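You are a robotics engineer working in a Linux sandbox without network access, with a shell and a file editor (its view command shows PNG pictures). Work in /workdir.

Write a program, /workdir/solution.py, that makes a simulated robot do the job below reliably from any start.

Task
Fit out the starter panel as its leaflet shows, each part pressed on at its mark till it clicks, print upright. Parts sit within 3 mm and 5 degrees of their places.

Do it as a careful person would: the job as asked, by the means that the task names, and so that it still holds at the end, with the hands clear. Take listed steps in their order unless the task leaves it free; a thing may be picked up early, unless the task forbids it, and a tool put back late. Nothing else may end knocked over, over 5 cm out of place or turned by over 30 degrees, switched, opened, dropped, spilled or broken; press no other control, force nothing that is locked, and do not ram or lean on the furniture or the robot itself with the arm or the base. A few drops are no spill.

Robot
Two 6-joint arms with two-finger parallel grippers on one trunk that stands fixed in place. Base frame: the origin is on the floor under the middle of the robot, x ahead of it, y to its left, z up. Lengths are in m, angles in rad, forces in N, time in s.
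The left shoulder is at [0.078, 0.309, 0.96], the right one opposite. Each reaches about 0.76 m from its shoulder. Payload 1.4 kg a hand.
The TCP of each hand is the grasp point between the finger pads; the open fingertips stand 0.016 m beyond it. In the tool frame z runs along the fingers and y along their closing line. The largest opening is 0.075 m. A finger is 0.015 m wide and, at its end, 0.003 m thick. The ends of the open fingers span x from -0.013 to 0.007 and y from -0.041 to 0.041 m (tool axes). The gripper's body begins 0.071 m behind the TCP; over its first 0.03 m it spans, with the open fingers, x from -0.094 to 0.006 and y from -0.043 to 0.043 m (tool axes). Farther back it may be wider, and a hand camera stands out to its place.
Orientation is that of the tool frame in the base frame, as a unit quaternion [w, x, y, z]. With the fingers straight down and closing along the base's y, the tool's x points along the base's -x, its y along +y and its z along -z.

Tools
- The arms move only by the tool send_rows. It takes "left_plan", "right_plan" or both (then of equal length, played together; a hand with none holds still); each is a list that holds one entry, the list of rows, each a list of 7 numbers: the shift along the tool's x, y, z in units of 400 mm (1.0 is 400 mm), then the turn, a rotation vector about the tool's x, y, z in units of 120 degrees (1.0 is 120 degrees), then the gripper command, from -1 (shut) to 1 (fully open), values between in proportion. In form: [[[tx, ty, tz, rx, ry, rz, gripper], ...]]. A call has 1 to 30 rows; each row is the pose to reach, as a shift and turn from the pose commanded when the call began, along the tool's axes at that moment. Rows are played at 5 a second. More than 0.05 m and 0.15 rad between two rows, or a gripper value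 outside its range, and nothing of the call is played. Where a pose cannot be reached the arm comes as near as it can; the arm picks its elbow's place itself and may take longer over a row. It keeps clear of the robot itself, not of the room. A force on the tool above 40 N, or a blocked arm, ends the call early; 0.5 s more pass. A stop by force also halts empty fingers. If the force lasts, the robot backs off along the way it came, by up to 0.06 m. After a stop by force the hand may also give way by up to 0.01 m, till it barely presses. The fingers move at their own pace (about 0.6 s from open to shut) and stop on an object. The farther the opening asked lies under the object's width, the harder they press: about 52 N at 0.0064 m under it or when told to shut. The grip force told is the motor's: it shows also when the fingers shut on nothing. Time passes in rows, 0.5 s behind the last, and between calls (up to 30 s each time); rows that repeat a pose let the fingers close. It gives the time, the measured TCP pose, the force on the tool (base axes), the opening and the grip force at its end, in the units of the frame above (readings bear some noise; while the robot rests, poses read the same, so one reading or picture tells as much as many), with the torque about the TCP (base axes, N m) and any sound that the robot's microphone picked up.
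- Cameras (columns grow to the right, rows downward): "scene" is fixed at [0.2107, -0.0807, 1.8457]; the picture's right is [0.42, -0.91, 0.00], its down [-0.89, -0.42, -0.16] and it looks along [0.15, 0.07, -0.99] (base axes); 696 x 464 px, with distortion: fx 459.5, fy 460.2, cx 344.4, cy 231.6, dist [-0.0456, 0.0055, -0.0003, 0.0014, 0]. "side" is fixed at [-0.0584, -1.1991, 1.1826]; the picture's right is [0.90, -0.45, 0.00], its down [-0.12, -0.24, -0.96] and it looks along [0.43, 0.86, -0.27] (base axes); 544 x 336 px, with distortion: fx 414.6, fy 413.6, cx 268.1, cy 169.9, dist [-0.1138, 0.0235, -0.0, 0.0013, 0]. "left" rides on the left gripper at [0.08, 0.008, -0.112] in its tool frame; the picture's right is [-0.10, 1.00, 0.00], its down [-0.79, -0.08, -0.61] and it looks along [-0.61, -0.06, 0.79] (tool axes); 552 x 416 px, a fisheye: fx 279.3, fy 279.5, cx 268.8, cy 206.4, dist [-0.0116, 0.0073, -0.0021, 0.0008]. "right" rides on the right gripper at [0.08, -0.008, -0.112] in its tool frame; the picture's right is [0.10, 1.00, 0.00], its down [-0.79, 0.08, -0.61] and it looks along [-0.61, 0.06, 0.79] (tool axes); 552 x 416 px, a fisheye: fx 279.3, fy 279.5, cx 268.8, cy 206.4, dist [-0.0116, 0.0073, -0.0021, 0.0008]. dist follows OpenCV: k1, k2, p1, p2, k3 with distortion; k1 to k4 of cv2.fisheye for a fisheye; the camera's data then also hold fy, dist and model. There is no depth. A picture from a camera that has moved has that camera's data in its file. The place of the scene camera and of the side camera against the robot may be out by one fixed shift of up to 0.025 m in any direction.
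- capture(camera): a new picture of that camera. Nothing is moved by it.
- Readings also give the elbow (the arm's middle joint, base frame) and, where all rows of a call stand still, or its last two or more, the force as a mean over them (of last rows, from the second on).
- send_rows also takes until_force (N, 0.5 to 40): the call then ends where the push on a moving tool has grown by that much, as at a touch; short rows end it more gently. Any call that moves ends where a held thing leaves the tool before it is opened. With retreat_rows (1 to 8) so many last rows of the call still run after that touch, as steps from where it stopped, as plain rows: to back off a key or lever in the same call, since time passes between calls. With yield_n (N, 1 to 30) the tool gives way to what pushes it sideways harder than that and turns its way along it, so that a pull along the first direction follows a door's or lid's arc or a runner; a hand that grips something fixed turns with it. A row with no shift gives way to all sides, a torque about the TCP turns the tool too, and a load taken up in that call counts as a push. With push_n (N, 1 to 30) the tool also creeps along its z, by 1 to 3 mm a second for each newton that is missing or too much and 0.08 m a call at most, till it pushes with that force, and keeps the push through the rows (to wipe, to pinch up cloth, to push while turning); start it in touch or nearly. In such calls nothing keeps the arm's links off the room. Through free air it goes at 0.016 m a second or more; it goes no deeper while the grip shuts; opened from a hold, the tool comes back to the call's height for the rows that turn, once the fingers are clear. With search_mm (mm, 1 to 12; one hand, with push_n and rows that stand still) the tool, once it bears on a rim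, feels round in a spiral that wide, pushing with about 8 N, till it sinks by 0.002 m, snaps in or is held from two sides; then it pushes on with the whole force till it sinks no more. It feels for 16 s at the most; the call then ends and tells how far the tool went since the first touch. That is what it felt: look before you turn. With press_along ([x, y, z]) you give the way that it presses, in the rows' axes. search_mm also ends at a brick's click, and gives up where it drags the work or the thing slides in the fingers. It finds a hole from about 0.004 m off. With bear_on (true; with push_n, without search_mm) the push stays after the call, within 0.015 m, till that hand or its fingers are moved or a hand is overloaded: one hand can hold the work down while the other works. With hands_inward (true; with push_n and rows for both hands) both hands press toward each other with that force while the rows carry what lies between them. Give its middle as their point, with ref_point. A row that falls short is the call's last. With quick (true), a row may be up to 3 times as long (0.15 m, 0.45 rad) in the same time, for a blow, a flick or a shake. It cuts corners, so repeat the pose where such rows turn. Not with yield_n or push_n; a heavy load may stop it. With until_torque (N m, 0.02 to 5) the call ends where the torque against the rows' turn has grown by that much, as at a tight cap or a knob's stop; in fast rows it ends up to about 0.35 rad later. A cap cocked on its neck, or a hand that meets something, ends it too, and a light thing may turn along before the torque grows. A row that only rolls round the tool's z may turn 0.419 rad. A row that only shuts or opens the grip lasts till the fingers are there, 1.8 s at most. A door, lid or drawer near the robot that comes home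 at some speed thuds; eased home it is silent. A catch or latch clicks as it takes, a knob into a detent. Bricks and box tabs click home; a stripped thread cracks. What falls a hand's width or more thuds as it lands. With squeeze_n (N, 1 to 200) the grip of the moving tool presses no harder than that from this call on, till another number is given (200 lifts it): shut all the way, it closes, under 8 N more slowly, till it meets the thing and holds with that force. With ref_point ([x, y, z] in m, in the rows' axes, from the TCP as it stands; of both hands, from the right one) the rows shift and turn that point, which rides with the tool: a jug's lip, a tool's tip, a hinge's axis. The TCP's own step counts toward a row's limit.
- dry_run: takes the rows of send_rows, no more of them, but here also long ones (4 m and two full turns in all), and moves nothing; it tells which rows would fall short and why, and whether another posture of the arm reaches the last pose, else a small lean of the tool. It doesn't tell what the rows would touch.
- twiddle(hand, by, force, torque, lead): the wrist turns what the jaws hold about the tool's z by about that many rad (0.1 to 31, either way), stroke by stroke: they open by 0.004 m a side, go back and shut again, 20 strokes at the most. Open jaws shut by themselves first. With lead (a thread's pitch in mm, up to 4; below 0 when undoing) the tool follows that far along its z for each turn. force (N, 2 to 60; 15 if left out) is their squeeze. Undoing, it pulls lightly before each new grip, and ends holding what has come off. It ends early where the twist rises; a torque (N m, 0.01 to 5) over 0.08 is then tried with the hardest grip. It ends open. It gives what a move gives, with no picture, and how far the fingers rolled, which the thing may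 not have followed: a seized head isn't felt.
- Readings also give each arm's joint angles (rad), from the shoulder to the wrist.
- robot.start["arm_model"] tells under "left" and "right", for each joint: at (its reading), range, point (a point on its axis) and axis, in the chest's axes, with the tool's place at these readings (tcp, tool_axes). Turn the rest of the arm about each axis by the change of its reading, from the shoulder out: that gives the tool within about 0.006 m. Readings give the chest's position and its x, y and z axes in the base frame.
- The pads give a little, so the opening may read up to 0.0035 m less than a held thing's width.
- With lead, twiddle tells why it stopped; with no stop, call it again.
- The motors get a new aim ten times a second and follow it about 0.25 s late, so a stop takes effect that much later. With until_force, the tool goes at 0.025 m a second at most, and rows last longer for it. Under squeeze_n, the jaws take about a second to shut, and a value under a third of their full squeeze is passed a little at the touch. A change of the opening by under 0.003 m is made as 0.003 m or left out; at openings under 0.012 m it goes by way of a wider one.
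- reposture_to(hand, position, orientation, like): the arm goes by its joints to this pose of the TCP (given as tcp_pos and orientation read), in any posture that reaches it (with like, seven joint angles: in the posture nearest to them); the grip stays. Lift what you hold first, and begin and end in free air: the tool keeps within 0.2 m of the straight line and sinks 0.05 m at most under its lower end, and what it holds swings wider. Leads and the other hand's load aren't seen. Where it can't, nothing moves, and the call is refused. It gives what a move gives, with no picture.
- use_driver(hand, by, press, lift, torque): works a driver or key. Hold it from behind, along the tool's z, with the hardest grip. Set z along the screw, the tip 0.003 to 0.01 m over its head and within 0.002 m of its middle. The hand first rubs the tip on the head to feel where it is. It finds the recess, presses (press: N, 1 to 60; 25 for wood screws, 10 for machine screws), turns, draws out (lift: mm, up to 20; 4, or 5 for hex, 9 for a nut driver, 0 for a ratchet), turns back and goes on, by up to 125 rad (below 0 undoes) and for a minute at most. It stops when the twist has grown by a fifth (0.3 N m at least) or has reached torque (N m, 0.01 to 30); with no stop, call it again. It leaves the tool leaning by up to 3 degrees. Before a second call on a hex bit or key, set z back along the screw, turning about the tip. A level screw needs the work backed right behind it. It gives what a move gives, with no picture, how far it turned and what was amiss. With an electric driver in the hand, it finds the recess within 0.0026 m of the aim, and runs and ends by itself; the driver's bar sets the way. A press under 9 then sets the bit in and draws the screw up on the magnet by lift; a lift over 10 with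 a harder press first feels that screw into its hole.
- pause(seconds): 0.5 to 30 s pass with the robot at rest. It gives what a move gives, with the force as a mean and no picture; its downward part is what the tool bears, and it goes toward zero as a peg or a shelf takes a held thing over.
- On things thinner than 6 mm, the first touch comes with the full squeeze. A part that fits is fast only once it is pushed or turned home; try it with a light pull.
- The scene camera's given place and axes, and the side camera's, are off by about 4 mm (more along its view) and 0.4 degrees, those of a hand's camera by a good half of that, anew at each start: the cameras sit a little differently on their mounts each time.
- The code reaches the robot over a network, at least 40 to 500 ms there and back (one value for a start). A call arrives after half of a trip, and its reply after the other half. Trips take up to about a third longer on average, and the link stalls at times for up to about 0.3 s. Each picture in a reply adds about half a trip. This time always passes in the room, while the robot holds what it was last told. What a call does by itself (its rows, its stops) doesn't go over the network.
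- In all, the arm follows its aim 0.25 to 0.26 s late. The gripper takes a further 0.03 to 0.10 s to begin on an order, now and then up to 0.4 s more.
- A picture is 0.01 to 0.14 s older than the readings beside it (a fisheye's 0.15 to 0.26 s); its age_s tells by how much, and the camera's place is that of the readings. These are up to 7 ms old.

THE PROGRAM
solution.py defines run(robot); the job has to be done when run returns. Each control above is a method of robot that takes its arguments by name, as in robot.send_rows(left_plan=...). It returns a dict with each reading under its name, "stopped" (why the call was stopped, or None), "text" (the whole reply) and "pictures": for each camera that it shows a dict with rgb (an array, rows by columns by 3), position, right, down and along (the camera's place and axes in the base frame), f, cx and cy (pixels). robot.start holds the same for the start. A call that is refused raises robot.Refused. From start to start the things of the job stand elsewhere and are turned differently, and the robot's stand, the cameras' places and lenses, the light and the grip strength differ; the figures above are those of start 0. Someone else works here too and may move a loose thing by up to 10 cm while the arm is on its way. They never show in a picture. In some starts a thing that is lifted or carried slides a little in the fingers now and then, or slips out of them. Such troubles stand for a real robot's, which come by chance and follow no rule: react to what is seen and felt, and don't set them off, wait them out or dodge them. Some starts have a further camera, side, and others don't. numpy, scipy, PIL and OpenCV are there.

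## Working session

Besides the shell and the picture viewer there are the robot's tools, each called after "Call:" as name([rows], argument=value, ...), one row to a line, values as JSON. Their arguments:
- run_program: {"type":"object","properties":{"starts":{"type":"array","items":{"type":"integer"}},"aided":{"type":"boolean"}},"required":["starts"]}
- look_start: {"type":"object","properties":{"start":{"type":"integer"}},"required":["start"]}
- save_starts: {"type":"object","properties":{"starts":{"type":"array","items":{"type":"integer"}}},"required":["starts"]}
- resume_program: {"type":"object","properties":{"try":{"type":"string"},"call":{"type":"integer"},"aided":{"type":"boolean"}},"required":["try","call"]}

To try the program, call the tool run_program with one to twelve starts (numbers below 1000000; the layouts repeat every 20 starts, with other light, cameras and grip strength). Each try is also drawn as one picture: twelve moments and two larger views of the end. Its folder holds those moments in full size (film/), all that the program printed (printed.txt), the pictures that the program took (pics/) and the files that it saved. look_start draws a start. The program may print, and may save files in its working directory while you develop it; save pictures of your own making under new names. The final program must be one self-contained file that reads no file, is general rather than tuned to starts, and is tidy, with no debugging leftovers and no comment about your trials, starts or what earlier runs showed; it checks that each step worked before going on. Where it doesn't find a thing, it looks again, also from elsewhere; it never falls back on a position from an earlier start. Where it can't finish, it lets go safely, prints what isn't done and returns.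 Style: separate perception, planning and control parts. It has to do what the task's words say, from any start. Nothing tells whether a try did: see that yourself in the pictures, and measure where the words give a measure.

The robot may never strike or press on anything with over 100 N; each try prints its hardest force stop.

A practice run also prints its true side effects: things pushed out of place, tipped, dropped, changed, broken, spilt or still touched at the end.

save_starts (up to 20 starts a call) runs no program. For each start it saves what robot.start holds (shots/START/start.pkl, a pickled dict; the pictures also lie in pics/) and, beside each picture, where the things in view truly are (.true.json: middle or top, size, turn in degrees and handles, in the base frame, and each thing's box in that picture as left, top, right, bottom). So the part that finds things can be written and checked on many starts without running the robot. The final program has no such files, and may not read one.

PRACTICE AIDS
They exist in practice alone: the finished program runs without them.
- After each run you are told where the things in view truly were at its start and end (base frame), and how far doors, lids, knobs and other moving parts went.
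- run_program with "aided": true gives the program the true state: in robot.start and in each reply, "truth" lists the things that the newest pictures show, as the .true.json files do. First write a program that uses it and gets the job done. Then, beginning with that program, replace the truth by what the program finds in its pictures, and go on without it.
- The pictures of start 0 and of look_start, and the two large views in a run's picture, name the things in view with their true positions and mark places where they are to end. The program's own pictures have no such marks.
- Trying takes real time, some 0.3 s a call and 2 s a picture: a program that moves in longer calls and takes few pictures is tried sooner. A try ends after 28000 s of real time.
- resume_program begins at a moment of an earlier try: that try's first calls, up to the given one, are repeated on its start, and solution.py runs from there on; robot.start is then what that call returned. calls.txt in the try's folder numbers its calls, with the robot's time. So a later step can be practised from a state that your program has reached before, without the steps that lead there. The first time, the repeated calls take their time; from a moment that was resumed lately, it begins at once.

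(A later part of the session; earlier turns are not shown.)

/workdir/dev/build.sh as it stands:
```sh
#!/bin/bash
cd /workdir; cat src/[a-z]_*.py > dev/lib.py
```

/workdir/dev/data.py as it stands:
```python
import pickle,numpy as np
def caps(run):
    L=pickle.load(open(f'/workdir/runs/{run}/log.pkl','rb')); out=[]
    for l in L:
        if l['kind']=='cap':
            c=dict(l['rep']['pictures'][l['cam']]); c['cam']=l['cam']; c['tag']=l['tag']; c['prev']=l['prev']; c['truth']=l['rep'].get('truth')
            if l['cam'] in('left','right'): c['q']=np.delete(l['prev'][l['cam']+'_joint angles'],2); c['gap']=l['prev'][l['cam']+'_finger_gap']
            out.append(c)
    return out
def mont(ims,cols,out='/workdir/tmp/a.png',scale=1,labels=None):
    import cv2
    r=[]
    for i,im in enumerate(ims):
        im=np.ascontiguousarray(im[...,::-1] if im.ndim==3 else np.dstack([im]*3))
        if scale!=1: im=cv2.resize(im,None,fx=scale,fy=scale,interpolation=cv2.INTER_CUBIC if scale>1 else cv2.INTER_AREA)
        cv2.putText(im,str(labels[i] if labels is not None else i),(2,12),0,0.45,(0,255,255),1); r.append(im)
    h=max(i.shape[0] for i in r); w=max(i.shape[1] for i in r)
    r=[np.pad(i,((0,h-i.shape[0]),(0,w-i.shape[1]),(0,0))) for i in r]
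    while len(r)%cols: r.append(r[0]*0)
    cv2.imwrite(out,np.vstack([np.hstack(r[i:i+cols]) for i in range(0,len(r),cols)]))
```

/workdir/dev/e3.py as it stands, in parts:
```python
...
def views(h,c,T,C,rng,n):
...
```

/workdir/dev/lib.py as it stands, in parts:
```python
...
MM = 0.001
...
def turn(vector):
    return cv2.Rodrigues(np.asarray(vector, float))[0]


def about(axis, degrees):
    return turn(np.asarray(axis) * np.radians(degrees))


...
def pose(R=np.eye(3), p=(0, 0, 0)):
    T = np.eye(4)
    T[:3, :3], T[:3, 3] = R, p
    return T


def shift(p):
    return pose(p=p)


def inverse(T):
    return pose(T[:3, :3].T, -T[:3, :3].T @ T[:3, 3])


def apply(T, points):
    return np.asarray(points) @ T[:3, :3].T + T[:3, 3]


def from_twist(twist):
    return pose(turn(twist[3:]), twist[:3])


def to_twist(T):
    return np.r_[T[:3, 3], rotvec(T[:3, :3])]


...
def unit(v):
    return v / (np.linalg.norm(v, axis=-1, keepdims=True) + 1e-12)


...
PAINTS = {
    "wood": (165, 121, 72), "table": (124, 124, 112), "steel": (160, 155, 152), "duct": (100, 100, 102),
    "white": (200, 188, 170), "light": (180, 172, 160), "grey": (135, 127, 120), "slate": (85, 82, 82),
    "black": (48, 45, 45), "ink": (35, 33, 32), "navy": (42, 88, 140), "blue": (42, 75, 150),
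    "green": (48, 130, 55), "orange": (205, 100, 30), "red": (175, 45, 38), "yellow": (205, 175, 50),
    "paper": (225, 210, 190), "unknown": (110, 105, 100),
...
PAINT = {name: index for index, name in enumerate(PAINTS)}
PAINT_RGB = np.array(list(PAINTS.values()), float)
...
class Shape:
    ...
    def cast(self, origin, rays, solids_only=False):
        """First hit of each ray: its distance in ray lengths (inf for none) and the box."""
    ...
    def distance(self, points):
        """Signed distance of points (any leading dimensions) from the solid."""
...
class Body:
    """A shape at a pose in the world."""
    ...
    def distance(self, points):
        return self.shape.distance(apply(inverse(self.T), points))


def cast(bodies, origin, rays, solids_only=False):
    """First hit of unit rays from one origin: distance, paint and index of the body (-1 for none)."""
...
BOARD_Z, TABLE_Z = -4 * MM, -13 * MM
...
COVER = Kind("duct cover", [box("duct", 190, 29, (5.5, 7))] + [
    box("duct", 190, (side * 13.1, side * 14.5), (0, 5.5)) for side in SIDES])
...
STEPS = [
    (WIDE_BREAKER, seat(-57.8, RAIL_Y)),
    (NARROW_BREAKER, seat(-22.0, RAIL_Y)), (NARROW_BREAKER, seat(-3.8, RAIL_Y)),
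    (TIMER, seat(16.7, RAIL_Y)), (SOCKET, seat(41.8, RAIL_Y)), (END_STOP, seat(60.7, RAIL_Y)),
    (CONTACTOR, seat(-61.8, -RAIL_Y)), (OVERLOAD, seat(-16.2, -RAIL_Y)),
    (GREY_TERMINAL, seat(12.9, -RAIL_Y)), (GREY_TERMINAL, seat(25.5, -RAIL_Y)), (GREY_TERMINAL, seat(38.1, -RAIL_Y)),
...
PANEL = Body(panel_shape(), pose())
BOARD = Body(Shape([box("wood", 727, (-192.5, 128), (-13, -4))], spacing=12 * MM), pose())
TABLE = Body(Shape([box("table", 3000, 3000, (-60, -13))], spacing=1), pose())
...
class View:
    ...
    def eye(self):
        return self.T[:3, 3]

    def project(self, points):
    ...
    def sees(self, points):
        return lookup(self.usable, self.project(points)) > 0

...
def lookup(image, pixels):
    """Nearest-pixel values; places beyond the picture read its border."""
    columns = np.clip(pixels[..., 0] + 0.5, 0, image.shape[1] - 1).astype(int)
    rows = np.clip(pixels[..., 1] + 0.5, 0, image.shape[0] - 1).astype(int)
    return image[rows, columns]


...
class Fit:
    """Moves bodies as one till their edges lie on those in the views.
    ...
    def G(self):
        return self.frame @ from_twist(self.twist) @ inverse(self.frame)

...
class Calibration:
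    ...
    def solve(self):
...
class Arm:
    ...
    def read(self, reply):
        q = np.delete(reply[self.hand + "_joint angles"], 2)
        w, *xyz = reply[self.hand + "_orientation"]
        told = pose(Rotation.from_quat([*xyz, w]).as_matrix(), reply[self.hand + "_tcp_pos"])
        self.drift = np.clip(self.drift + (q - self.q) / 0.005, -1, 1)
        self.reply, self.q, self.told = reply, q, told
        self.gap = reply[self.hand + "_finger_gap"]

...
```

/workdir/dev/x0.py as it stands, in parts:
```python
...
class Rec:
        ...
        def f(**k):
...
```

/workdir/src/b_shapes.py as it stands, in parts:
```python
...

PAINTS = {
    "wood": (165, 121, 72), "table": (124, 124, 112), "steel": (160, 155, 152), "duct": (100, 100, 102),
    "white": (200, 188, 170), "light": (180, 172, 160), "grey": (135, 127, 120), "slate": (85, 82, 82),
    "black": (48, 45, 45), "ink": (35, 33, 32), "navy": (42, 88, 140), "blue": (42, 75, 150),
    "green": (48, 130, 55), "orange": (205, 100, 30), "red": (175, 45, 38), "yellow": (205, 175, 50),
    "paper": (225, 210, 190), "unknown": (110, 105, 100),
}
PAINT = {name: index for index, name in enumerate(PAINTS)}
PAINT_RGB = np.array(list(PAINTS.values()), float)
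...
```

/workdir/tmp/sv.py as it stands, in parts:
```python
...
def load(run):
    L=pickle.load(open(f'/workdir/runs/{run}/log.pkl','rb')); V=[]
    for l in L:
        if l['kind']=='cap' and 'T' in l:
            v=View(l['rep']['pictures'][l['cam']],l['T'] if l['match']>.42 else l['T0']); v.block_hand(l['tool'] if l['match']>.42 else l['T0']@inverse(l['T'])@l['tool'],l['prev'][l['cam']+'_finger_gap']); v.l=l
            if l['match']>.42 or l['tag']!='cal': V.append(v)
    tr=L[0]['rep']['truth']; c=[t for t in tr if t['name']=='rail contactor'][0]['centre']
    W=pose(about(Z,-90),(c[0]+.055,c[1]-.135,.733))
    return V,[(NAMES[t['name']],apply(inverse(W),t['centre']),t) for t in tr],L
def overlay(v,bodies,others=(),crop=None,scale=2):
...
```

View /workdir/tmp/a.png

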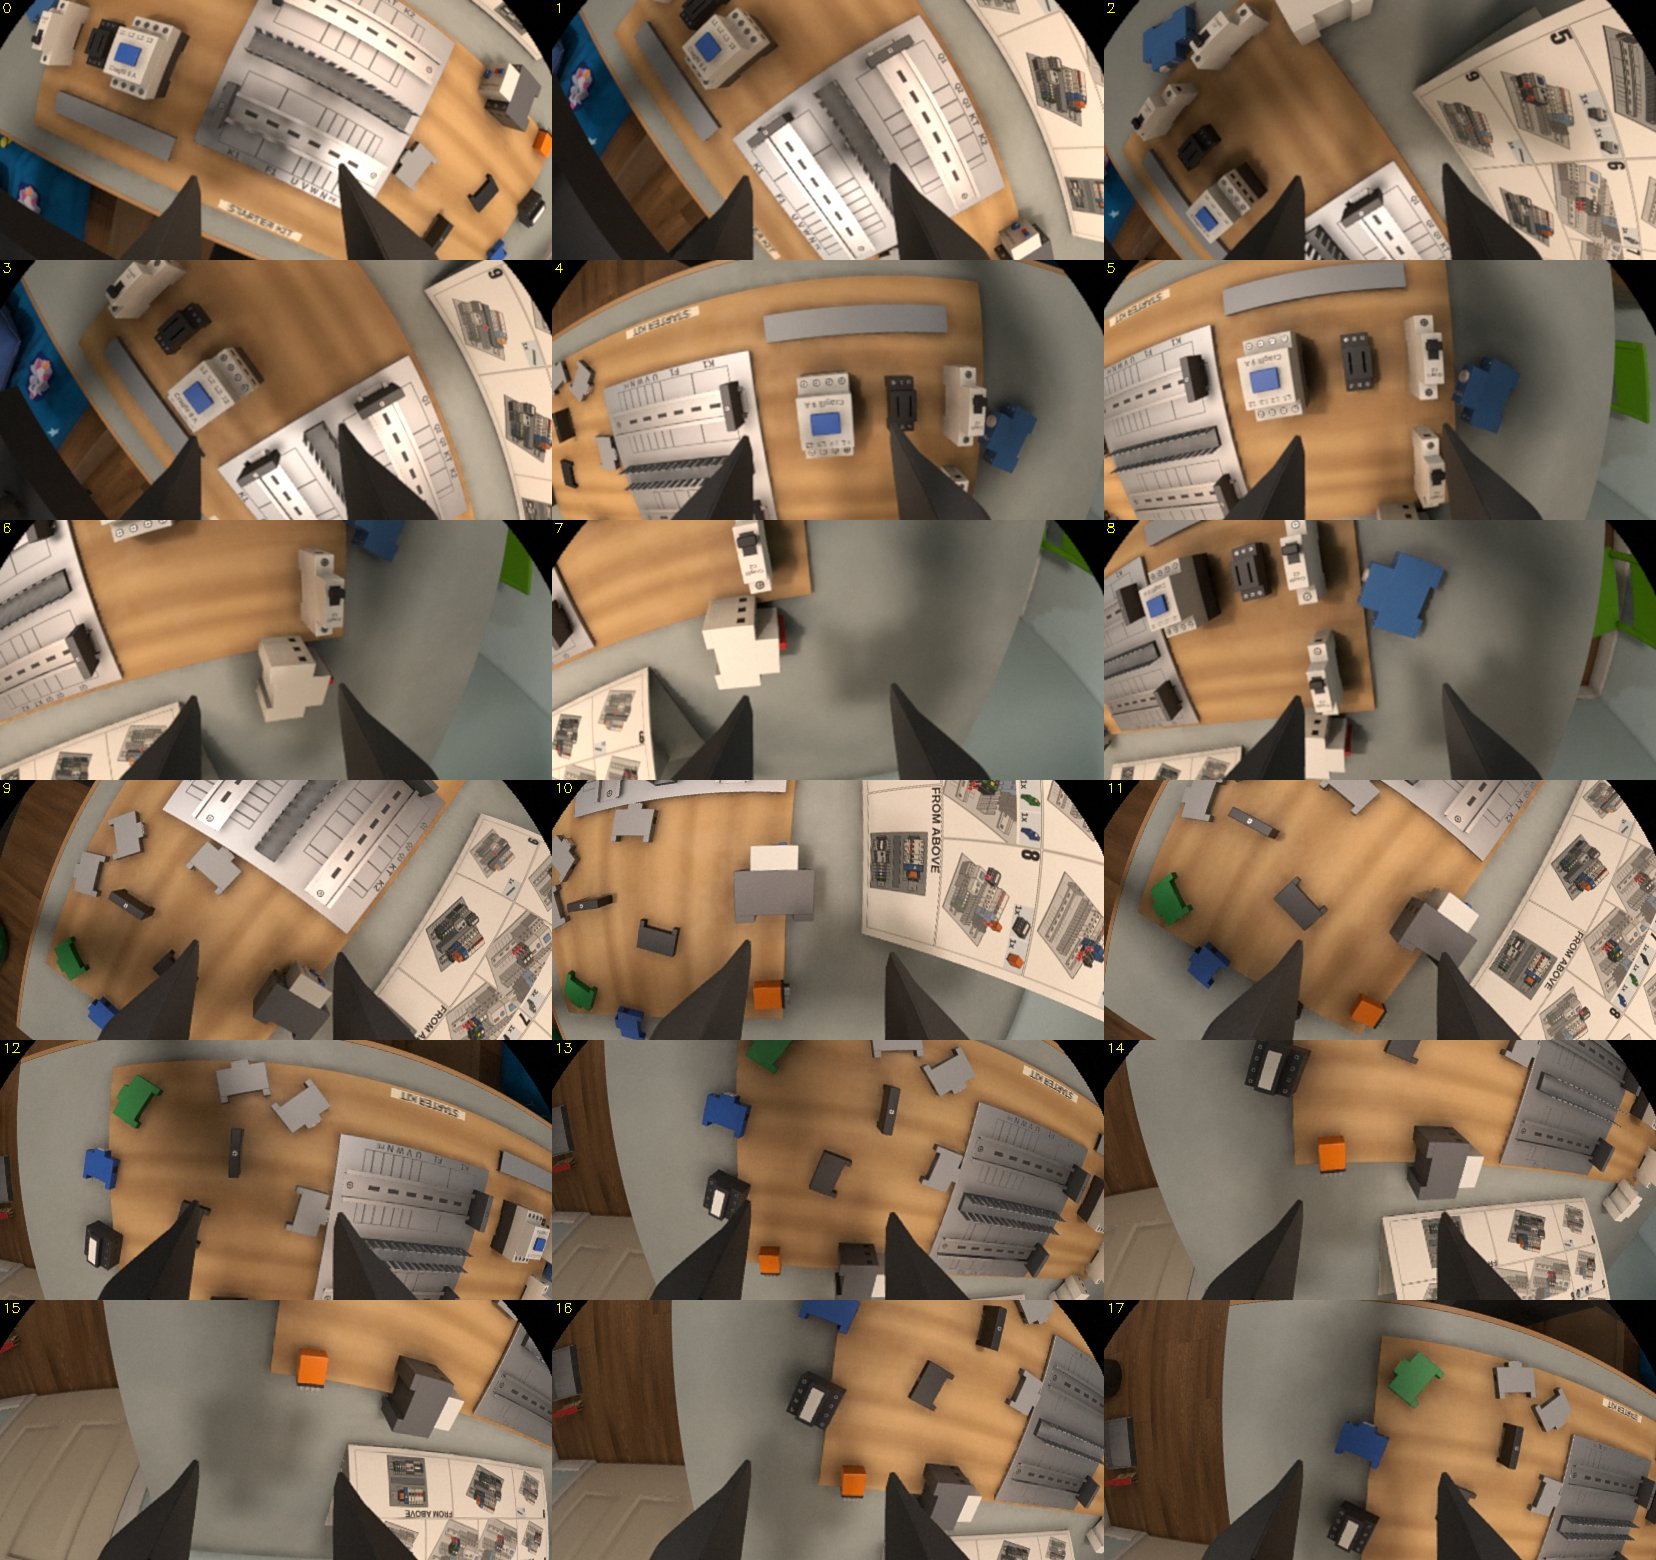

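```bash
cd /workdir && cat > src/g_finding.py <<'E'


# =============================================================================
# Perception: finding the loose parts
# =============================================================================

def tone(rgb):
    """Brightness, warmth and greenness, on a logarithmic scale."""
    return np.log(rgb + np.float32(15)) @ np.float32([[1 / 3, 1, -0.5], [1 / 3, 0, 1], [1 / 3, -1, -0.5]])


def likeness(tones, paints):
    """How well (0 to 1) tones pass for these paints, in light or shade."""
    due = tone(PAINT_RGB[paints]).astype(np.float32)
    error = tones - due
    leeway = 0.11 + 0.25 * np.hypot(due[..., 1], due[..., 2])
    return np.exp(-0.5 * ((error[..., 0] / 0.42) ** 2 + (error[..., 1] ** 2 + 3 * error[..., 2] ** 2) / leeway ** 2))


def colour_cast(view, bodies):
    """What the light and the camera add to a view's tones, judged by the board and the table round it."""
    pixels = np.argwhere(view.usable[::12, ::12])[:, ::-1] * 12
    rays = view.rays(pixels)
    depth, paints, _ = cast(bodies, view.eye, rays)
    near = BOARD.distance(view.eye + np.minimum(depth, 9)[:, None] * rays) < 0.05
    keep = near & np.isin(paints, [PAINT["wood"], PAINT["table"]])
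    if keep.sum() < 10:
        return np.zeros(3, np.float32)
    return np.median(tone(lookup(view.rgb, pixels[keep])) - tone(PAINT_RGB[paints[keep]]), 0).astype(np.float32)


def vantage(view, points):
    """How good a view is of these points: near, and from above."""
    offsets = view.eye - points
    return np.maximum(offsets[..., 2], 0) ** 4 / (offsets ** 2).sum(-1) ** 3


def ground_height(points):
    """The height of the board or the table under points, rounded off at the board's edge."""
    outside = (np.abs(points - BOARD.middle) - BOARD.shape.size / 2)[..., :2].max(-1)
    return np.interp(outside, (-0.01, 0.03), (BOARD_Z, TABLE_Z))


class Sweep:
    """The level edges and the tones that several views agree on, at each point of a block over the ground."""

    CELL, BORDER, DIRECTIONS = 3 * MM, 34, 12

    def __init__(self, views, low, high, height=0.085):
        x, y = (np.arange(a, b, self.CELL) for a, b in zip(low[:2], high[:2]))
        self.ground = np.dstack(np.meshgrid(x, y, [0.0]))
        self.ground[..., 2] = ground_height(self.ground)
        self.layers = np.zeros((int(height / self.CELL) + 1, len(y), len(x), 6), np.float32)
        for view in views:
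            self._add(view)
        self.layers[..., :5] /= self.layers[..., 5:] + 0.3
        self.maps = {}

    def _add(self, view):
        left, top, width, height = cv2.boundingRect(((vantage(view, self.ground) > 1.5) & view.sees(self.ground)).astype(np.uint8))
        if min(width, height) < 8:
            return
        window = np.s_[top:top + height, left:left + width]
        tones = tone(view.rgb) - view.cast
        usable = cv2.erode(view.usable, np.ones((5, 5)))
        for index, layer in enumerate(self.layers):
            points = self.ground[window] + index * self.CELL * Z
            pixels = view.project(points).astype(np.float32)
            flat = cv2.remap(tones, cv2.resize(pixels, None, fx=2, fy=2), None, cv2.INTER_LINEAR)
            dx, dy = (cv2.Sobel(flat, -1, k, 1 - k, scale=0.25) for k in (1, 0))
            xx, yy, xy = (cv2.GaussianBlur(cv2.resize(product @ np.float32([1, 1, 2]), (width, height)), (3, 3), 0.55)
                          for product in (dx * dx, dy * dy, dx * dy))
            energy = xx + yy + 0.02
            values = np.dstack([(yy - xx) / energy, -2 * xy / energy, cv2.resize(flat, (width, height)), np.ones_like(xx)])
            layer[window] += values * (vantage(view, points) * lookup(usable, pixels))[..., None]

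    def _map(self, level, feature):
        """How plainly (0 to 255) one level shows an edge in some direction or, for higher numbers, a paint."""
        if (level, feature) not in self.maps:
            layer = self.layers[min(level, len(self.layers) - 1)]
            if feature < self.DIRECTIONS:
                angle = 2 * np.pi * feature / self.DIRECTIONS
                values = np.clip(layer[..., 0] * np.cos(angle) + layer[..., 1] * np.sin(angle), 0, 1)
            else:
                values = likeness(layer[..., 2:5] * (1 + 0.3 / (layer[..., 5:] + 1e-6)), feature - self.DIRECTIONS)
            self.maps[level, feature] = np.pad((255 * values).astype(np.uint8), self.BORDER)
        return self.maps[level, feature]

    def _mean(self, points, features):
        rows, columns = self.ground.shape[:2]
        total = np.zeros((rows, columns), np.uint16)
        cells = (points / self.CELL).round().astype(int) + (self.BORDER, self.BORDER, 0)
        for (x, y, level), feature in zip(cells.tolist(), features.tolist()):
            total += self._map(level, feature)[y:y + rows, x:x + columns]
        return total * np.float32(1 / 255 / len(points))

    @staticmethod
    def _top_view(body):
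        """The edges (points, headings) and the faces (points, paints) that a body shows from above."""
        shape, R = body.shape, body.T[:3, :3]
        up = np.tile(R[2], (len(shape.edge_points), 1))
        tangents = shape.edge_tangents @ R.T
        free = [np.isinf(shape.cast(shape.edge_points + np.array([x, y, 5]) @ R * 0.2 * MM, up, True)[0])
                for x in SIDES for y in SIDES]
        edges = np.flatnonzero(np.all(free, 0) & (np.abs(tangents[:, 2]) < 0.75))
        spots = np.random.default_rng(0).uniform(body.corners.min(0) + 2 * MM, body.corners.max(0) - 2 * MM, (80, 3))
        rays = unit(spots - 10 * Z)
        depth, paints, _ = cast([body], 10 * Z, rays)
        faces = np.flatnonzero((paints >= 0) & (paints != PAINT["unknown"]))[:24]
        edges = edges[::len(edges) // 56 + 1]
        return (apply(body.T, shape.edge_points[edges]), np.arctan2(tangents[edges, 1], tangents[edges, 0]),
                10 * Z + depth[faces, None] * rays[faces], paints[faces])

    def candidates(self, shape, attitude, count, lift=0.0):
        """The likeliest poses, with their scores, of a shape that rests in this attitude, at any heading."""
        body = Body(shape, pose(attitude, -attitude @ shape.middle))
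        body.T[2, 3] += lift - body.corners[:, 2].min()
        edges, headings, faces, paints = self._top_view(body)
        yaws = np.linspace(0, 360, 4 * int(0.8 * np.hypot(*edges.T[:2]).max() / self.CELL + 2), endpoint=False)
        scores = []
        for yaw in yaws:
            R = about(Z, yaw)
            directions = ((headings + np.radians(yaw)) / np.pi * self.DIRECTIONS).round().astype(int) % self.DIRECTIONS
            scores.append(self._mean(edges @ R.T, directions) * np.sqrt(self._mean(faces @ R.T, paints + self.DIRECTIONS)))
        scores, found = np.array(scores), []
        for _ in range(count):
            index, row, column = np.unravel_index(scores.argmax(), scores.shape)
            found.append((scores[index, row, column], pose(about(Z, yaws[index]), self.ground[row, column]) @ body.T))
            alike = np.abs((yaws - yaws[index] + 180) % 360 - 180) < 40
            scores[alike, max(row - 6, 0):row + 7, max(column - 6, 0):column + 7] = 0
        return found


def best_views(views, body, count):
    merit = [vantage(view, body.middle) * view.sees(body.corners).mean() ** 3 for view in views]
    return [views[index] for index in np.argsort(merit)[::-1][:count] if merit[index] > 0.15 * max(merit)]


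def pixels_on(view, body, count):
    """A grid of about so many usable pixels, over the body's place in a view."""
    corners = view.project(body.corners)
    u, v = (np.linspace(a, b, int(count ** 0.5)) for a, b in zip(corners.min(0), corners.max(0)))
    pixels = np.dstack(np.meshgrid(u, v)).reshape(-1, 2)
    return pixels[lookup(view.usable, pixels) > 0]


def paint_match(views, body, others):
    """How well (0 to 1) the views show a body's paints where they are due."""
    scores = [[0.0]]
    for view in views:
        pixels = pixels_on(view, body, 300)
        if len(pixels):
            _, paints, owner = cast([body] + others, view.eye, view.rays(pixels))
            mine = (owner == 0) & (paints != PAINT["unknown"])
            scores.append(likeness(tone(lookup(view.rgb, pixels[mine])) - view.cast, paints[mine]))
    return np.concatenate(scores).mean()
E
bash dev/build.sh; cat > tmp/d1.py <<'E'
from sv import *
from collections import Counter
V,tr,L=load(sys.argv[1]); t=time.time()
for v in V: v.cast=colour_cast(v,[PANEL,BOARD,TABLE])
print(np.array([v.cast for v in V]).T)
S=Sweep(V,(-.5,-.26),(.53,.28)); print('sweep',time.time()-t); R=[]
for kind,n in Counter(k for k,_ in STEPS).items():
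    C=[]
    for j,A in enumerate([np.eye(3),about(Y,90),about(Y,-90)][:1 if kind is COVER else 2 if kind.symmetric else 3]):
        C+=[(s,T,j) for s,T in S.candidates(kind.shape,A,2*n+2)]
    C.sort(key=lambda c:-c[0]); print(kind.name,'%.1f'%(time.time()-t),[x[2]['tilt'] for x in tr if x[0] is kind]); o=[]
    for s,T,j in C[:2*n+3]:
        b=Body(kind.shape,T); vs=best_views(V,b,4); f=Fit(vs,[b],[PANEL,BOARD,TABLE],shift(b.middle),[.002,.002,.003,.1,.1,.07]); b.T=f.G@T
        pm=paint_match(vs,b,[]); d=min([np.linalg.norm(x[1]-b.middle) for x in tr if x[0] is kind]+[.999])
        o.append('%d %.2f m%.2f p%.2f d%d'%(j,s,f.match,pm,d*1000))
    print('   ',' | '.join(o))
E
python tmp/d1.py 009_start25
```

```text
[[ 0.15  0.01  0.09  0.   -0.26 -0.15  0.06  0.04  0.09  0.18 -0.05  0.08  0.    0.05 -0.02 -0.06 -0.02  0.04 -0.   -0.05 -0.14  0.02  0.05  0.04 -0.01]
 [-0.02 -0.04 -0.03 -0.03 -0.04 -0.01 -0.06 -0.07 -0.03 -0.02 -0.06 -0.07 -0.05 -0.06 -0.04 -0.05 -0.06 -0.07 -0.06 -0.06 -0.05 -0.03 -0.01 -0.05 -0.05]
 [-0.02 -0.04 -0.03 -0.03 -0.04 -0.03 -0.03 -0.04 -0.03 -0.03 -0.04 -0.03 -0.03 -0.03 -0.03 -0.03 -0.04 -0.03 -0.03 -0.04 -0.04 -0.03 -0.03 -0.03 -0.03]]
sweep 5.615374326705933
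wide breaker 5.9 [91]
    0 0.30 m0.32 p0.38 d226 | 0 0.28 m0.34 p0.39 d228 | 2 0.27 m0.36 p0.50 d46 | 2 0.26 m0.30 p0.42 d223 | 1 0.25 m0.28 p0.43 d223
narrow breaker 6.5 [0, 0]
    0 0.30 m0.56 p0.32 d50 | 0 0.29 m0.55 p0.38 d51 | 1 0.28 m0.38 p0.72 d346 | 2 0.28 m0.43 p0.74 d346 | 1 0.27 m0.33 p0.80 d346 | 1 0.27 m0.33 p0.65 d221 | 0 0.27 m0.34 p0.46 d77
timer 7.2 [81]
    2 0.32 m0.57 p0.28 d50 | 1 0.31 m0.56 p0.27 d50 | 2 0.18 m0.31 p0.25 d58 | 1 0.17 m0.30 p0.24 d64 | 1 0.17 m0.31 p0.25 d57
relay socket 7.6 [0]
    0 0.22 m0.39 p0.23 d609 | 0 0.21 m0.67 p0.17 d50 | 0 0.21 m0.67 p0.17 d50 | 1 0.20 m0.26 p0.17 d593 | 0 0.20 m0.35 p0.18 d594
end stop 8.0 [0, 90]
    1 0.28 m0.72 p0.16 d50 | 0 0.28 m0.37 p0.25 d88 | 0 0.28 m0.36 p0.25 d87 | 0 0.27 m0.42 p0.24 d68 | 0 0.26 m0.42 p0.24 d68 | 1 0.25 m0.59 p0.16 d44 | 1 0.23 m0.35 p0.20 d72
contactor 8.5 [0]
    0 0.39 m0.78 p0.47 d50 | 0 0.39 m0.78 p0.47 d50 | 0 0.21 m0.25 p0.29 d51 | 0 0.21 m0.20 p0.29 d51 | 2 0.20 m0.34 p0.18 d59
overload relay 9.1 [90]
    0 0.27 m0.46 p0.30 d471 | 0 0.27 m0.45 p0.29 d471 | 0 0.21 m0.23 p0.27 d470 | 0 0.20 m0.26 p0.28 d469 | 1 0.20 m0.56 p0.23 d49
grey terminal 9.5 [90, 90, 90]
    1 0.46 m0.86 p0.60 d50 | 1 0.42 m0.78 p0.63 d27 | 1 0.40 m0.82 p0.58 d50 | 1 0.35 m0.41 p0.56 d489 | 1 0.35 m0.39 p0.56 d489 | 1 0.34 m0.39 p0.52 d57 | 1 0.34 m0.57 p0.62 d119 | 0 0.34 m0.41 p0.33 d214 | 1 0.34 m0.55 p0.61 d123
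blue terminal 10.1 [86]
    1 0.39 m0.64 p0.46 d51 | 1 0.31 m0.47 p0.40 d53 | 0 0.21 m0.42 p0.11 d99 | 0 0.20 m0.38 p0.09 d113 | 1 0.19 m0.26 p0.39 d53
green terminal 10.4 [90]
    1 0.32 m0.70 p0.33 d51 | 1 0.24 m0.44 p0.29 d51 | 1 0.15 m0.23 p0.25 d52 | 1 0.13 m0.22 p0.26 d55 | 0 0.07 m0.16 p0.01 d262
contact block 10.8 [13]
    0 0.32 m0.68 p0.34 d50 | 0 0.31 m0.68 p0.34 d50 | 1 0.20 m0.35 p0.20 d53 | 1 0.18 m0.37 p0.20 d54 | 1 0.16 m0.34 p0.20 d50
orange relay 11.1 [90]
    1 0.47 m0.61 p0.53 d51 | 1 0.41 m0.56 p0.47 d50 | 1 0.40 m0.39 p0.52 d47 | 0 0.37 m0.54 p0.56 d49 | 0 0.37 m0.53 p0.56 d49
duct cover 11.5 []
    0 0.37 m0.85 p0.17 d999 | 0 0.36 m0.85 p0.17 d999 | 0 0.28 m0.67 p0.17 d999 | 0 0.27 m0.72 p0.14 d999
```

```bash
cd /workdir && sed -i 's/c\[1\]-.135/c[1]-.185/' tmp/sv.py && cat > tmp/d2.py <<'E'
from sv import *
OUT={}
for run in sorted(r for r in os.listdir('runs') if r.startswith('009')):
    V,tr,L=load(run); B=[]
    for v in V: v.cast=colour_cast(v,[PANEL,BOARD,TABLE])
    o=[]
    for kind,p,t in tr+[(COVER,np.array([-.235,-.152,0]),dict(tilt=0))]:
        r=kind.shape.radius+.02; S=Sweep(V,p-r,p+r); best=(0,)
        for A in ([np.eye(3)] if t['tilt']<45 else [about(Y,90),about(Y,-90),about(X,90),about(X,-90)]):
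            for s,T in S.candidates(kind.shape,A,3):
                b=Body(kind.shape,T); vs=best_views(V,b,5)
                if np.linalg.norm((b.middle-p)[:2])>.02: continue
                for sg in(1,.4):
                    f=Fit(vs,[b],[PANEL,BOARD,TABLE],shift(b.middle),np.array([.002,.002,.003,.1,.1,.07])*sg); b.T=f.G@b.T
                if f.match>best[0]: best=(f.match,b.T,b.middle-p)
        if best[0]==0: o.append(kind.name+' NONE'); continue
        B.append((kind.name,best[1],best[0])); o.append('%.2f/%d/%d'%(best[0],np.linalg.norm(best[2])*1000,np.degrees(np.arccos(best[1][2,2]))-t['tilt']))
    print(run,' '.join(o)); OUT[run]=B
pickle.dump(OUT,open('tmp/gt.pkl','wb'))
E
time python tmp/d2.py; cat >> tmp/sv.py <<'E'
KIND={k.name:k for k,_ in STEPS}
def gt(run):
    B=[]
    for n,T,m in pickle.load(open('/workdir/tmp/gt.pkl','rb'))[run]:
        b=Body(KIND[n].shape,T); b.kind=KIND[n]; B.append(b)
    return B
RUNS=sorted(r for r in os.listdir('/workdir/runs') if r.startswith('009'))
E
cat > tmp/d3.py <<'E'
from sv import *
from collections import defaultdict
D=defaultdict(list); PN=list(PAINTS)
for run in RUNS:
    V,tr,L=load(run); B=gt(run); A=B+[PANEL,BOARD,TABLE]; cs=[]
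    for v in V:
        v.cast=colour_cast(v,A); cs.append(v.cast); px=np.argwhere(v.usable[::4,::4])[:,::-1]*4; rays=v.rays(px); d,p,o=cast(A,v.eye,rays); P=v.eye+np.minimum(d,9)[:,None]*rays
        ok=(vantage(v,P)>4)&(BOARD.distance(P)<.1); t=tone(lookup(v.rgb,px))-v.cast
        for i,b in enumerate(A):
            for k in set(p[ok&(o==i)]): D[PN[k],b.kind.name if i<len(B) else 'bg'].append(t[ok&(o==i)&(p==k)])
    cs=np.array(cs); print(run,np.median(cs[:10],0),np.median(cs[-10:],0))
M=np.linalg.inv(np.array([[1 / 3, 1, -0.5], [1 / 3, 0, 1], [1 / 3, -1, -0.5]]))
for k in sorted(D):
    t=np.vstack(D[k]); m=np.median(t,0); print('%-32s'%(k,),len(t),m,(np.percentile(t,84,0)-np.percentile(t,16,0))/2,(np.exp(m@M)-15).round())
E
python tmp/d3.py
```

```text
009_start20 0.64/4/0 0.63/4/0 0.49/1/0 0.50/4/0 0.48/5/3 0.57/7/-6 0.79/3/0 0.70/3/0 0.82/3/2 0.86/3/0 0.90/3/1 0.63/2/-2 0.68/4/-4 0.66/6/0 0.66/3/1 0.51/8/2 0.83/12/2
009_start21 0.59/3/0 0.64/3/0 0.68/3/0 0.59/2/0 0.79/4/1 0.86/2/-1 0.84/3/0 0.63/3/1 0.84/3/-1 0.86/4/-1 0.92/3/1 0.52/6/0 0.63/2/1 0.69/2/3 0.52/10/2 0.66/3/0 0.88/12/1
009_start22 0.65/4/0 0.49/5/0 0.63/2/0 0.51/4/0 0.66/6/1 0.70/5/5 0.82/3/0 0.65/3/0 0.74/3/1 0.67/3/0 0.72/3/0 0.67/3/0 0.77/4/-2 0.80/3/0 0.74/5/0 0.65/2/0 0.84/12/0
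009_start23 0.54/7/0 0.54/2/0 0.66/5/0 0.59/4/1 0.77/5/0 0.67/3/-1 0.80/3/0 0.66/3/0 0.89/3/0 0.89/4/0 0.73/3/1 0.61/6/-8 0.84/4/2 0.69/3/-3 0.67/4/0 0.65/2/-1 0.85/18/1
009_start25 0.40/11/-1 0.54/5/1 0.59/2/0 0.58/6/0 0.67/5/0 0.69/2/0 0.80/3/0 0.55/4/0 0.86/3/1 0.87/3/0 0.78/3/1 0.61/8/0 0.70/7/2 0.74/4/2 0.61/3/6 0.64/7/0 0.90/12/3
009_start27 0.59/2/0 0.69/2/0 0.73/5/0 0.66/5/0 0.81/4/0 0.81/5/-4 0.83/3/0 0.56/4/0 0.85/4/-1 0.76/4/0 0.83/3/0 0.52/4/-2 0.83/5/-3 0.81/4/0 0.47/3/3 0.46/6/5 0.88/12/1
009_start30 0.74/3/0 0.67/3/0 0.66/6/0 0.65/3/0 0.66/8/0 0.50/5/-3 0.80/3/0 0.74/2/1 0.77/3/0 0.52/2/1 0.85/3/0 0.64/7/5 0.87/4/0 0.60/3/2 0.62/7/-5 0.48/1/0 duct cover NONE
009_start32 0.41/9/2 0.48/4/2 0.58/4/0 0.51/3/0 0.65/5/2 0.83/7/3 0.79/4/0 0.41/6/0 0.79/4/0 0.50/1/2 0.80/3/0 0.52/2/0 0.55/0/1 0.86/3/0 0.57/3/6 0.52/4/2 0.66/3/1
009_start34 0.60/6/0 0.59/4/0 0.66/3/0 0.61/4/0 0.72/4/0 0.81/2/0 0.85/3/0 0.48/3/2 0.88/4/1 0.52/3/-5 0.88/3/0 0.41/1/0 0.61/2/1 0.69/2/0 0.60/13/13 0.47/3/1 0.87/12/1
009_start37 0.52/3/0 0.58/4/0 0.51/2/0 0.64/4/1 0.64/5/1 0.84/4/-1 0.77/3/0 0.62/3/0 0.71/3/0 0.53/1/2 0.85/4/0 0.90/3/1 0.77/5/3 0.81/3/0 0.70/3/0 0.67/5/0 0.86/12/2
009_start20 [-0.01 -0.13 -0.04] [-0.02 -0.13 -0.04]
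009_start21 [-0.07 -0.2  -0.06] [-0.13 -0.23 -0.03]
009_start22 [-0.03 -0.07 -0.01] [ 0.04 -0.12 -0.01]
009_start23 [-0.02 -0.12 -0.02] [ 0.04 -0.04 -0.04]
009_start25 [ 0.06 -0.02 -0.03] [ 0.01 -0.04 -0.03]
009_start27 [ 0.05 -0.08 -0.01] [ 0.05 -0.04 -0.01]
009_start30 [-0.16  0.01 -0.05] [ 0.04 -0.12  0.  ]
009_start32 [ 0.1  -0.   -0.04] [ 0.04 -0.1  -0.02]
009_start34 [-0.12 -0.13 -0.01] [-0.02 -0.2  -0.03]
009_start37 [-0.04 -0.11 -0.03] [-0.13 -0.08 -0.04]
('black', 'bg')                  6208 [4.45 0.2  0.02] [0.46 0.07 0.01] [79. 72. 62.]
('black', 'contact block')       4332 [4.27 0.22 0.02] [0.38 0.1  0.02] [64. 58. 49.]
('black', 'contactor')           2737 [3.83 0.49 0.04] [0.34 0.1  0.02] [43. 32. 21.]
('black', 'end stop')            6458 [4.3  0.21 0.02] [0.29 0.15 0.02] [67. 60. 51.]
('black', 'narrow breaker')      996 [4.15 0.21 0.02] [0.3  0.04 0.02] [55. 49. 41.]
('black', 'orange relay')        228 [4.28 0.33 0.02] [0.38 0.4  0.03] [69. 58. 45.]
('black', 'relay socket')        5978 [4.07 0.22 0.02] [0.41 0.15 0.02] [50. 45. 37.]
('blue', 'blue terminal')        3606 [ 4.45 -0.51 -0.05] [0.29 0.34 0.03] [53. 68. 98.]
('blue', 'contactor')            2720 [ 4.75 -0.53 -0.06] [0.19 0.19 0.02] [ 76.  97. 139.]
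('blue', 'overload relay')       530 [ 4.89 -0.24 -0.05] [0.38 0.35 0.04] [104. 113. 137.]
('duct', 'duct cover')           12374 [4.97 0.16 0.03] [0.22 0.03 0.01] [139. 131. 116.]
('green', 'green terminal')      4712 [4.62 0.09 0.49] [0.3  0.19 0.11] [ 75. 126.  67.]
('grey', 'grey terminal')        16457 [5.   0.2  0.03] [0.35 0.11 0.01] [148. 136. 118.]
('ink', 'bg')                    3030 [4.63 0.21 0.02] [0.33 0.05 0.01] [98. 89. 76.]
('ink', 'contactor')             73 [4.44 0.49 0.05] [0.39 0.1  0.02] [91. 72. 50.]
('ink', 'narrow breaker')        57 [4.36 0.42 0.04] [0.37 0.1  0.02] [80. 65. 47.]
('ink', 'timer')                 42 [ 4.08 -0.11 -0.01] [0.35 0.17 0.03] [41. 44. 47.]
('ink', 'wide breaker')          94 [4.57 0.41 0.04] [0.59 0.12 0.02] [102.  84.  62.]
('light', 'contactor')           20464 [5.11 0.24 0.03] [0.3  0.05 0.01] [169. 154. 130.]
('light', 'overload relay')      5769 [5.19 0.23 0.03] [0.32 0.04 0.01] [185. 169. 144.]
('navy', 'timer')                9230 [ 4.54 -0.49  0.03] [0.25 0.23 0.03] [ 58.  81. 103.]
('orange', 'orange relay')       2012 [4.55 1.6  0.18] [0.25 0.46 0.14] [184.  92.  25.]
('red', 'overload relay')        131 [ 4.84  0.76 -0.2 ] [0.36 0.4  0.17] [182.  95.  77.]
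('red', 'wide breaker')          277 [ 4.29  0.99 -0.24] [0.4  0.52 0.2 ] [114.  47.  33.]
('slate', 'bg')                  16474 [4.79 0.17 0.02] [0.2  0.02 0.01] [115. 107.  95.]
('slate', 'narrow breaker')      633 [4.34 0.23 0.02] [0.48 0.04 0.01] [70. 63. 53.]
('slate', 'overload relay')      8150 [4.45 0.23 0.02] [0.36 0.12 0.02] [80. 72. 60.]
('slate', 'wide breaker')        68 [4.24 0.33 0.01] [0.53 0.14 0.04] [67. 55. 44.]
('steel', 'bg')                  162593 [5.28 0.18 0.02] [0.28 0.03 0.01] [198. 183. 163.]
('table', 'bg')                  174146 [4.84 0.21 0.05] [0.24 0.04 0.01] [122. 116.  97.]
('unknown', 'bg')                9536 [4.61 0.16 0.02] [0.36 0.03 0.01] [93. 87. 77.]
('unknown', 'orange relay')      227 [4.72 0.22 0.03] [0.36 0.05 0.02] [108.  99.  84.]
('white', 'blue terminal')       176 [5.24 0.19 0.02] [0.4  0.11 0.03] [192. 177. 155.]
('white', 'contact block')       982 [5.34 0.23 0.03] [0.29 0.04 0.01] [216. 198. 169.]
('white', 'grey terminal')       626 [5.35 0.23 0.03] [0.27 0.04 0.01] [218. 200. 170.]
('white', 'narrow breaker')      15004 [5.05 0.27 0.04] [0.33 0.07 0.01] [161. 145. 120.]
('white', 'timer')               358 [5.28 0.19 0.02] [0.34 0.2  0.02] [200. 185. 163.]
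('white', 'wide breaker')        11298 [5.3  0.26 0.04] [0.33 0.05 0.01] [210. 189. 158.]
('wood', 'bg')                   402152 [4.85 0.7  0.08] [0.19 0.04 0.01] [162. 119.  72.]
('yellow', 'green terminal')     179 [4.95 1.04 0.36] [0.24 0.33 0.05] [195. 165.  59.]
real	2m46.268s
user	2m45.234s
sys	0m0.615s
```

```bash
cd /workdir && python - <<'E'
import re
s=open('src/b_shapes.py').read()
a=s.index('PAINTS = {'); b=s.index('PAINT = {name')
s=s[:a]+'''PAINTS = {
    "wood": (162, 119, 72), "table": (122, 116, 97), "steel": (185, 172, 153), "duct": (135, 127, 113),
    "white": (200, 182, 152), "light": (180, 164, 139), "grey": (150, 138, 120), "slate": (85, 77, 65),
    "black": (58, 52, 44), "ink": (40, 36, 31), "navy": (55, 80, 105), "blue": (58, 78, 120),
    "green": (72, 126, 65), "orange": (184, 92, 25), "red": (150, 55, 40), "yellow": (195, 165, 59),
    "paper": (215, 196, 168), "unknown": (110, 105, 100),
}
'''+s[b:]
open('src/b_shapes.py','w').write(s)
E
bash dev/build.sh; python - <<'E'
import sys; sys.path[:0]=['tmp']
from sv import *
ims=[];lab=[]
for run,idx in(('009_start32',(0,7)),('009_start34',(11,14)),('009_start25',(0,))):
    V,tr,L=load(run); B=gt(run)
    for i in idx:
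        vs=best_views(V,B[i],5); vs+=vs[:1]*(5-len(vs))
        for v in vs:
            f=Fit([v],[B[i]],[BOARD,TABLE],shift(B[i].middle),[.002,.002,.002,.03,.03,.03])
            ims.append(overlay(v,[B[i],BOARD],[TABLE],scale=2)); lab.append('reg %.2f own %.2f'%(v.l['match'],f.match))
mont(ims,5,labels=lab)
E
```

```text
(no output)
```

View /workdir/tmp/a.png

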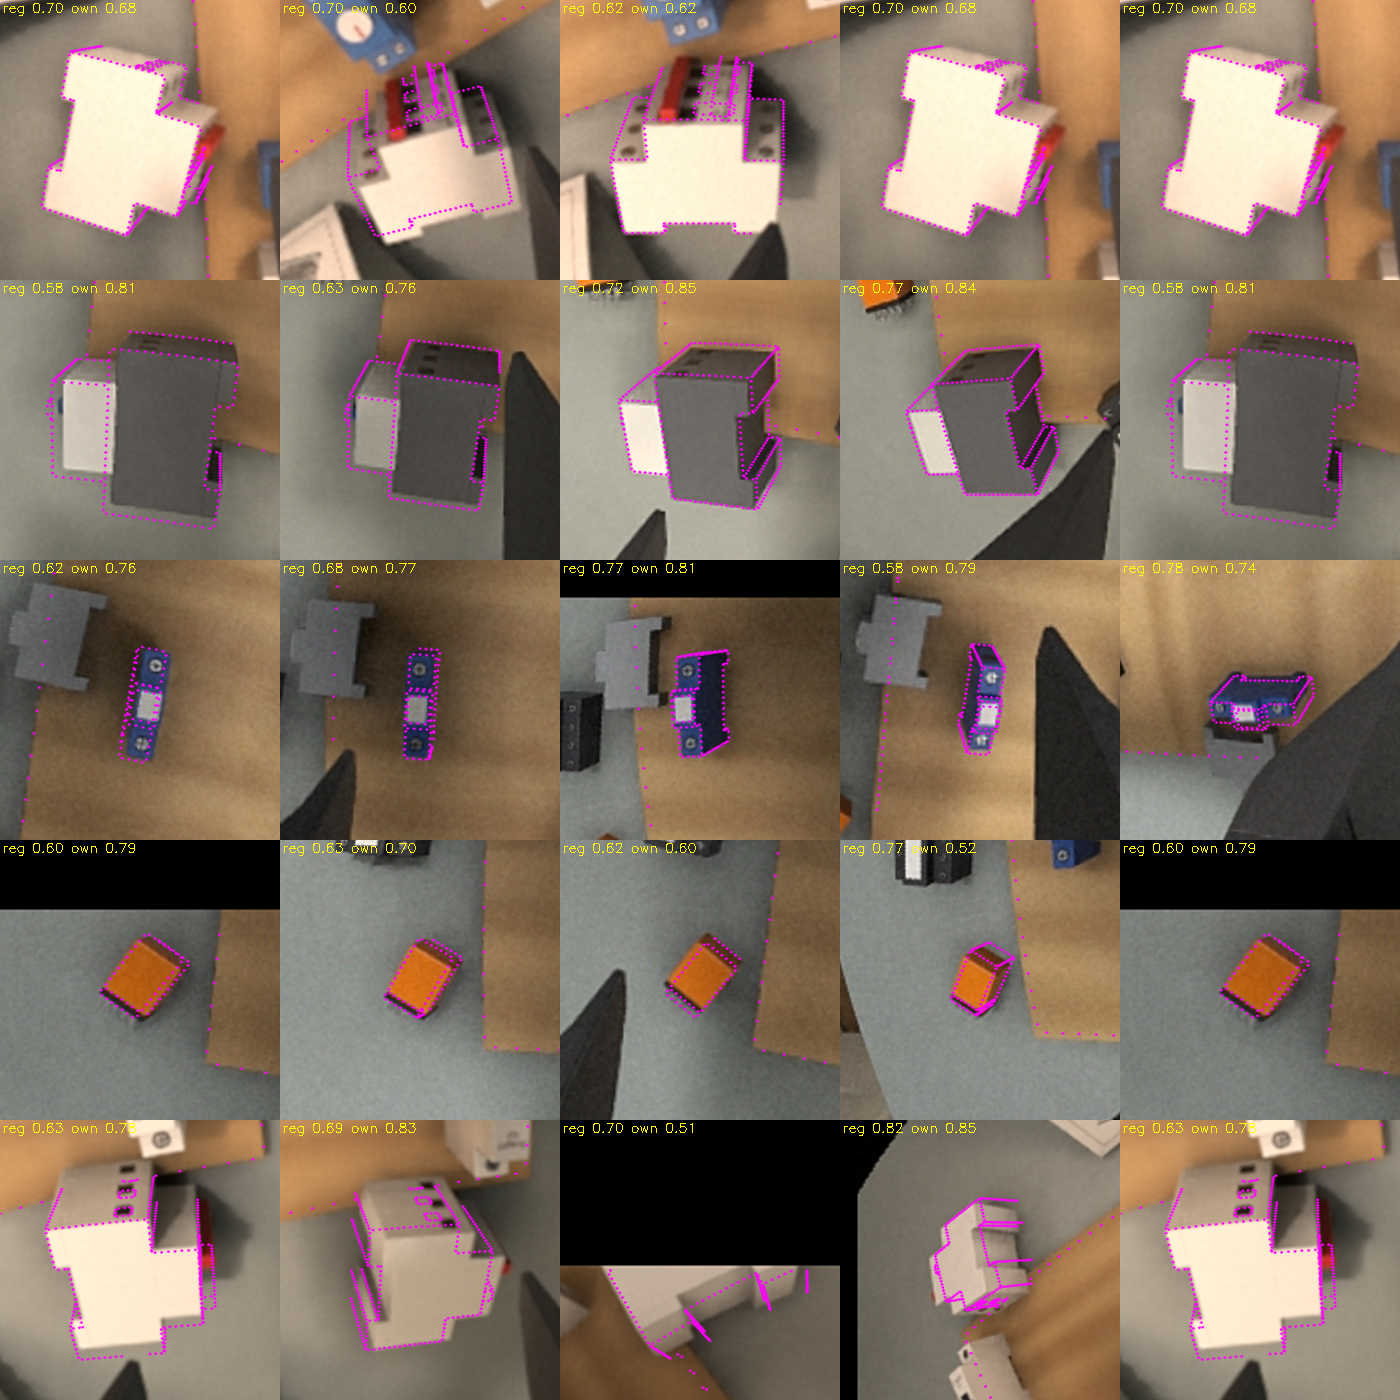

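```bash
cd /workdir && cat > tmp/d4.py <<'E'
from sv import *
# bundle: cameras + parts (position pinned to truth up to common shift, flat where flat)
def adj(T):
    A=np.zeros((6,6)); R=T[:3,:3]; A[:3,:3]=A[3:,3:]=R; A[:3,3:]=np.cross(T[:3,3],R.T).T; return A
OUT={}
for run in RUNS[int(sys.argv[1])::2]:
    V,tr,L=load(run); B=gt(run)[:16]
    for b,(k,p,t) in zip(B,tr):
        b.p=p; b.flat=t['tilt'] in(0,90)
        if b.flat:
            u=b.T[2,:3]; e=np.sign(u)*(abs(u)==abs(u).max()); b.T[:3,:3]=b.T[:3,:3]@turn(np.cross(e,u))
        b.T[:3,3]+=p-b.middle
    for v in V: v.T0=v.T.copy()
    for it in range(3):
        n=len(V); N=6*(n+16)+3; H=np.zeros((N,N)); g=np.zeros(N); M=[]
        for i,v in enumerate(V):
            for j,b in enumerate(B+[PANEL]):
                if v.sees(b.corners).mean()<(.7 if j<16 else .15) or np.linalg.norm(v.eye-b.middle)>.45: continue
                if j<16: f=Fit([v],[b],[o for o in B if o is not b and np.linalg.norm(o.middle-b.middle)<.12]+[BOARD,TABLE],shift(b.middle),np.array([.003]*3+[.03]*3)*(1,.4,.3)[it]); F=shift(b.middle)
                else: f=Fit([v],[b],B+[BOARD,TABLE],v.T,np.array([.003]*3+[.008]*3)*(1,.5,.4)[it]); F=v.T
                if f.match<.55: continue
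                A=adj(inverse(F)); J=np.zeros((6,N)); J[:,6*i:6*i+6]=-A@adj(v.T)
                if j<16: J[:,6*(n+j):6*(n+j)+6]=np.eye(6)
                W=np.linalg.solve(np.eye(6)+f.information@np.diag([.0003]*3+[.005 if j<16 else .001]*3)**2,f.information)
                M.append((J,W,f.twist,f.match))
        x=np.zeros(N)
        for r in range(3):
            H=np.eye(N)*1e-3; g=np.zeros(N)
            for J,W,z,m in M:
                e=z-J@x; w=1/(1+e@W@e/12*(r>0)); H+=w*J.T@W@J; g+=w*J.T@W@z
            for i,v in enumerate(V):
                w=np.array([.02]*3+[.04]*3)**-2; s=slice(6*i,6*i+6); H[s,s]+=np.diag(w); g[s]+=w*to_twist(inverse(v.T)@v.T0)
            for j,b in enumerate(B):
                J=np.zeros((3,N)); J[:,6*(n+j):6*(n+j)+3]=np.eye(3); J[:,-3:]=-np.eye(3); H+=J.T@J/.0004**2; g+=J.T@(b.p-b.middle)/.0004**2
                k=6*(n+j)+3; H[k:k+3,k:k+3]+=np.diag([1e6,1e6,10] if b.flat else [10]*3)
            x=np.linalg.solve(H,g)
        for i,v in enumerate(V): v.T=v.T@from_twist(x[6*i:6*i+6])
        for j,b in enumerate(B): F=shift(b.middle); b.T=F@from_twist(x[6*(n+j):6*(n+j)+6])@inverse(F)@b.T
    C=np.linalg.inv(H)
    e=[np.linalg.norm(apply(v.T,[0,-.1,.27])-apply(v.T0,[0,-.1,.27]))*1000 for v in V]
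    print(run,len(M),'shift',x[-3:]*1000,'err',' '.join('%.0f'%k for k in e),flush=True)
    pickle.dump(dict(V=[v.T for v in V],C=[C[6*i:6*i+6,6*i:6*i+6] for i in range(n)],B=[(b.kind.name,b.T) for b in B]),open(f'tmp/ba_{run}.pkl','wb'))
E
python tmp/d4.py 0 & python tmp/d4.py 1; wait
```

```text
009_start21 143 shift [-0.23 -0.07 -3.55] err 1 0 0 0 0 8 0 3 1 2 2 1 2 1 0 0 0 0 0 0 1 3 1 1 5 2 3
009_start20 142 shift [-0.29  0.18 -3.43] err 0 0 0 1 0 0 9 1 3 0 1 8 6 1 1 1 0 0 0 0 1 1 4 2 6 2 3 3
009_start23 135 shift [-0.27  0.03 -3.75] err 1 0 0 0 0 1 8 0 3 1 2 5 2 1 1 1 0 0 0 1 8 0 3 1 1 3 2 3
009_start22 133 shift [-0.25  0.1  -3.64] err 1 0 0 0 0 0 6 0 3 1 1 6 2 2 1 0 0 0 0 3 0 3 1 1 6 2 2
009_start25 133 shift [ 0.22 -0.11 -3.68] err 1 1 0 1 0 1 3 1 2 11 1 2 1 1 0 0 0 9 4 4 2 3 4 3 3
009_start27 147 shift [-0.18 -0.07 -3.98] err 1 0 0 0 0 1 3 1 1 0 2 5 2 1 1 1 1 0 0 1 8 0 3 2 1 10 8 4
009_start30 135 shift [-0.13  0.05 -3.63] err 0 1 0 1 0 6 0 2 1 0 3 1 2 1 0 1 0 0 0 1 1 3 2 2 6 7 7
009_start32 131 shift [-0.07  0.03 -3.51] err 1 1 0 1 8 0 3 0 1 8 7 9 1 0 0 0 0 7 0 3 0 1 9 7 3
009_start37 142 shift [-0.17 -0.04 -3.75] err 0 0 0 0 0 1 6 3 0 2 5 2 2 0 0 0 0 0 8 1 3 1 2 3 9 3
009_start34 139 shift [ 0.02 -0.18 -3.67] err 0 0 0 0 0 0 0 3 0 2 6 3 2 1 0 0 0 0 8 1 3 1 6 9 8 5
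```

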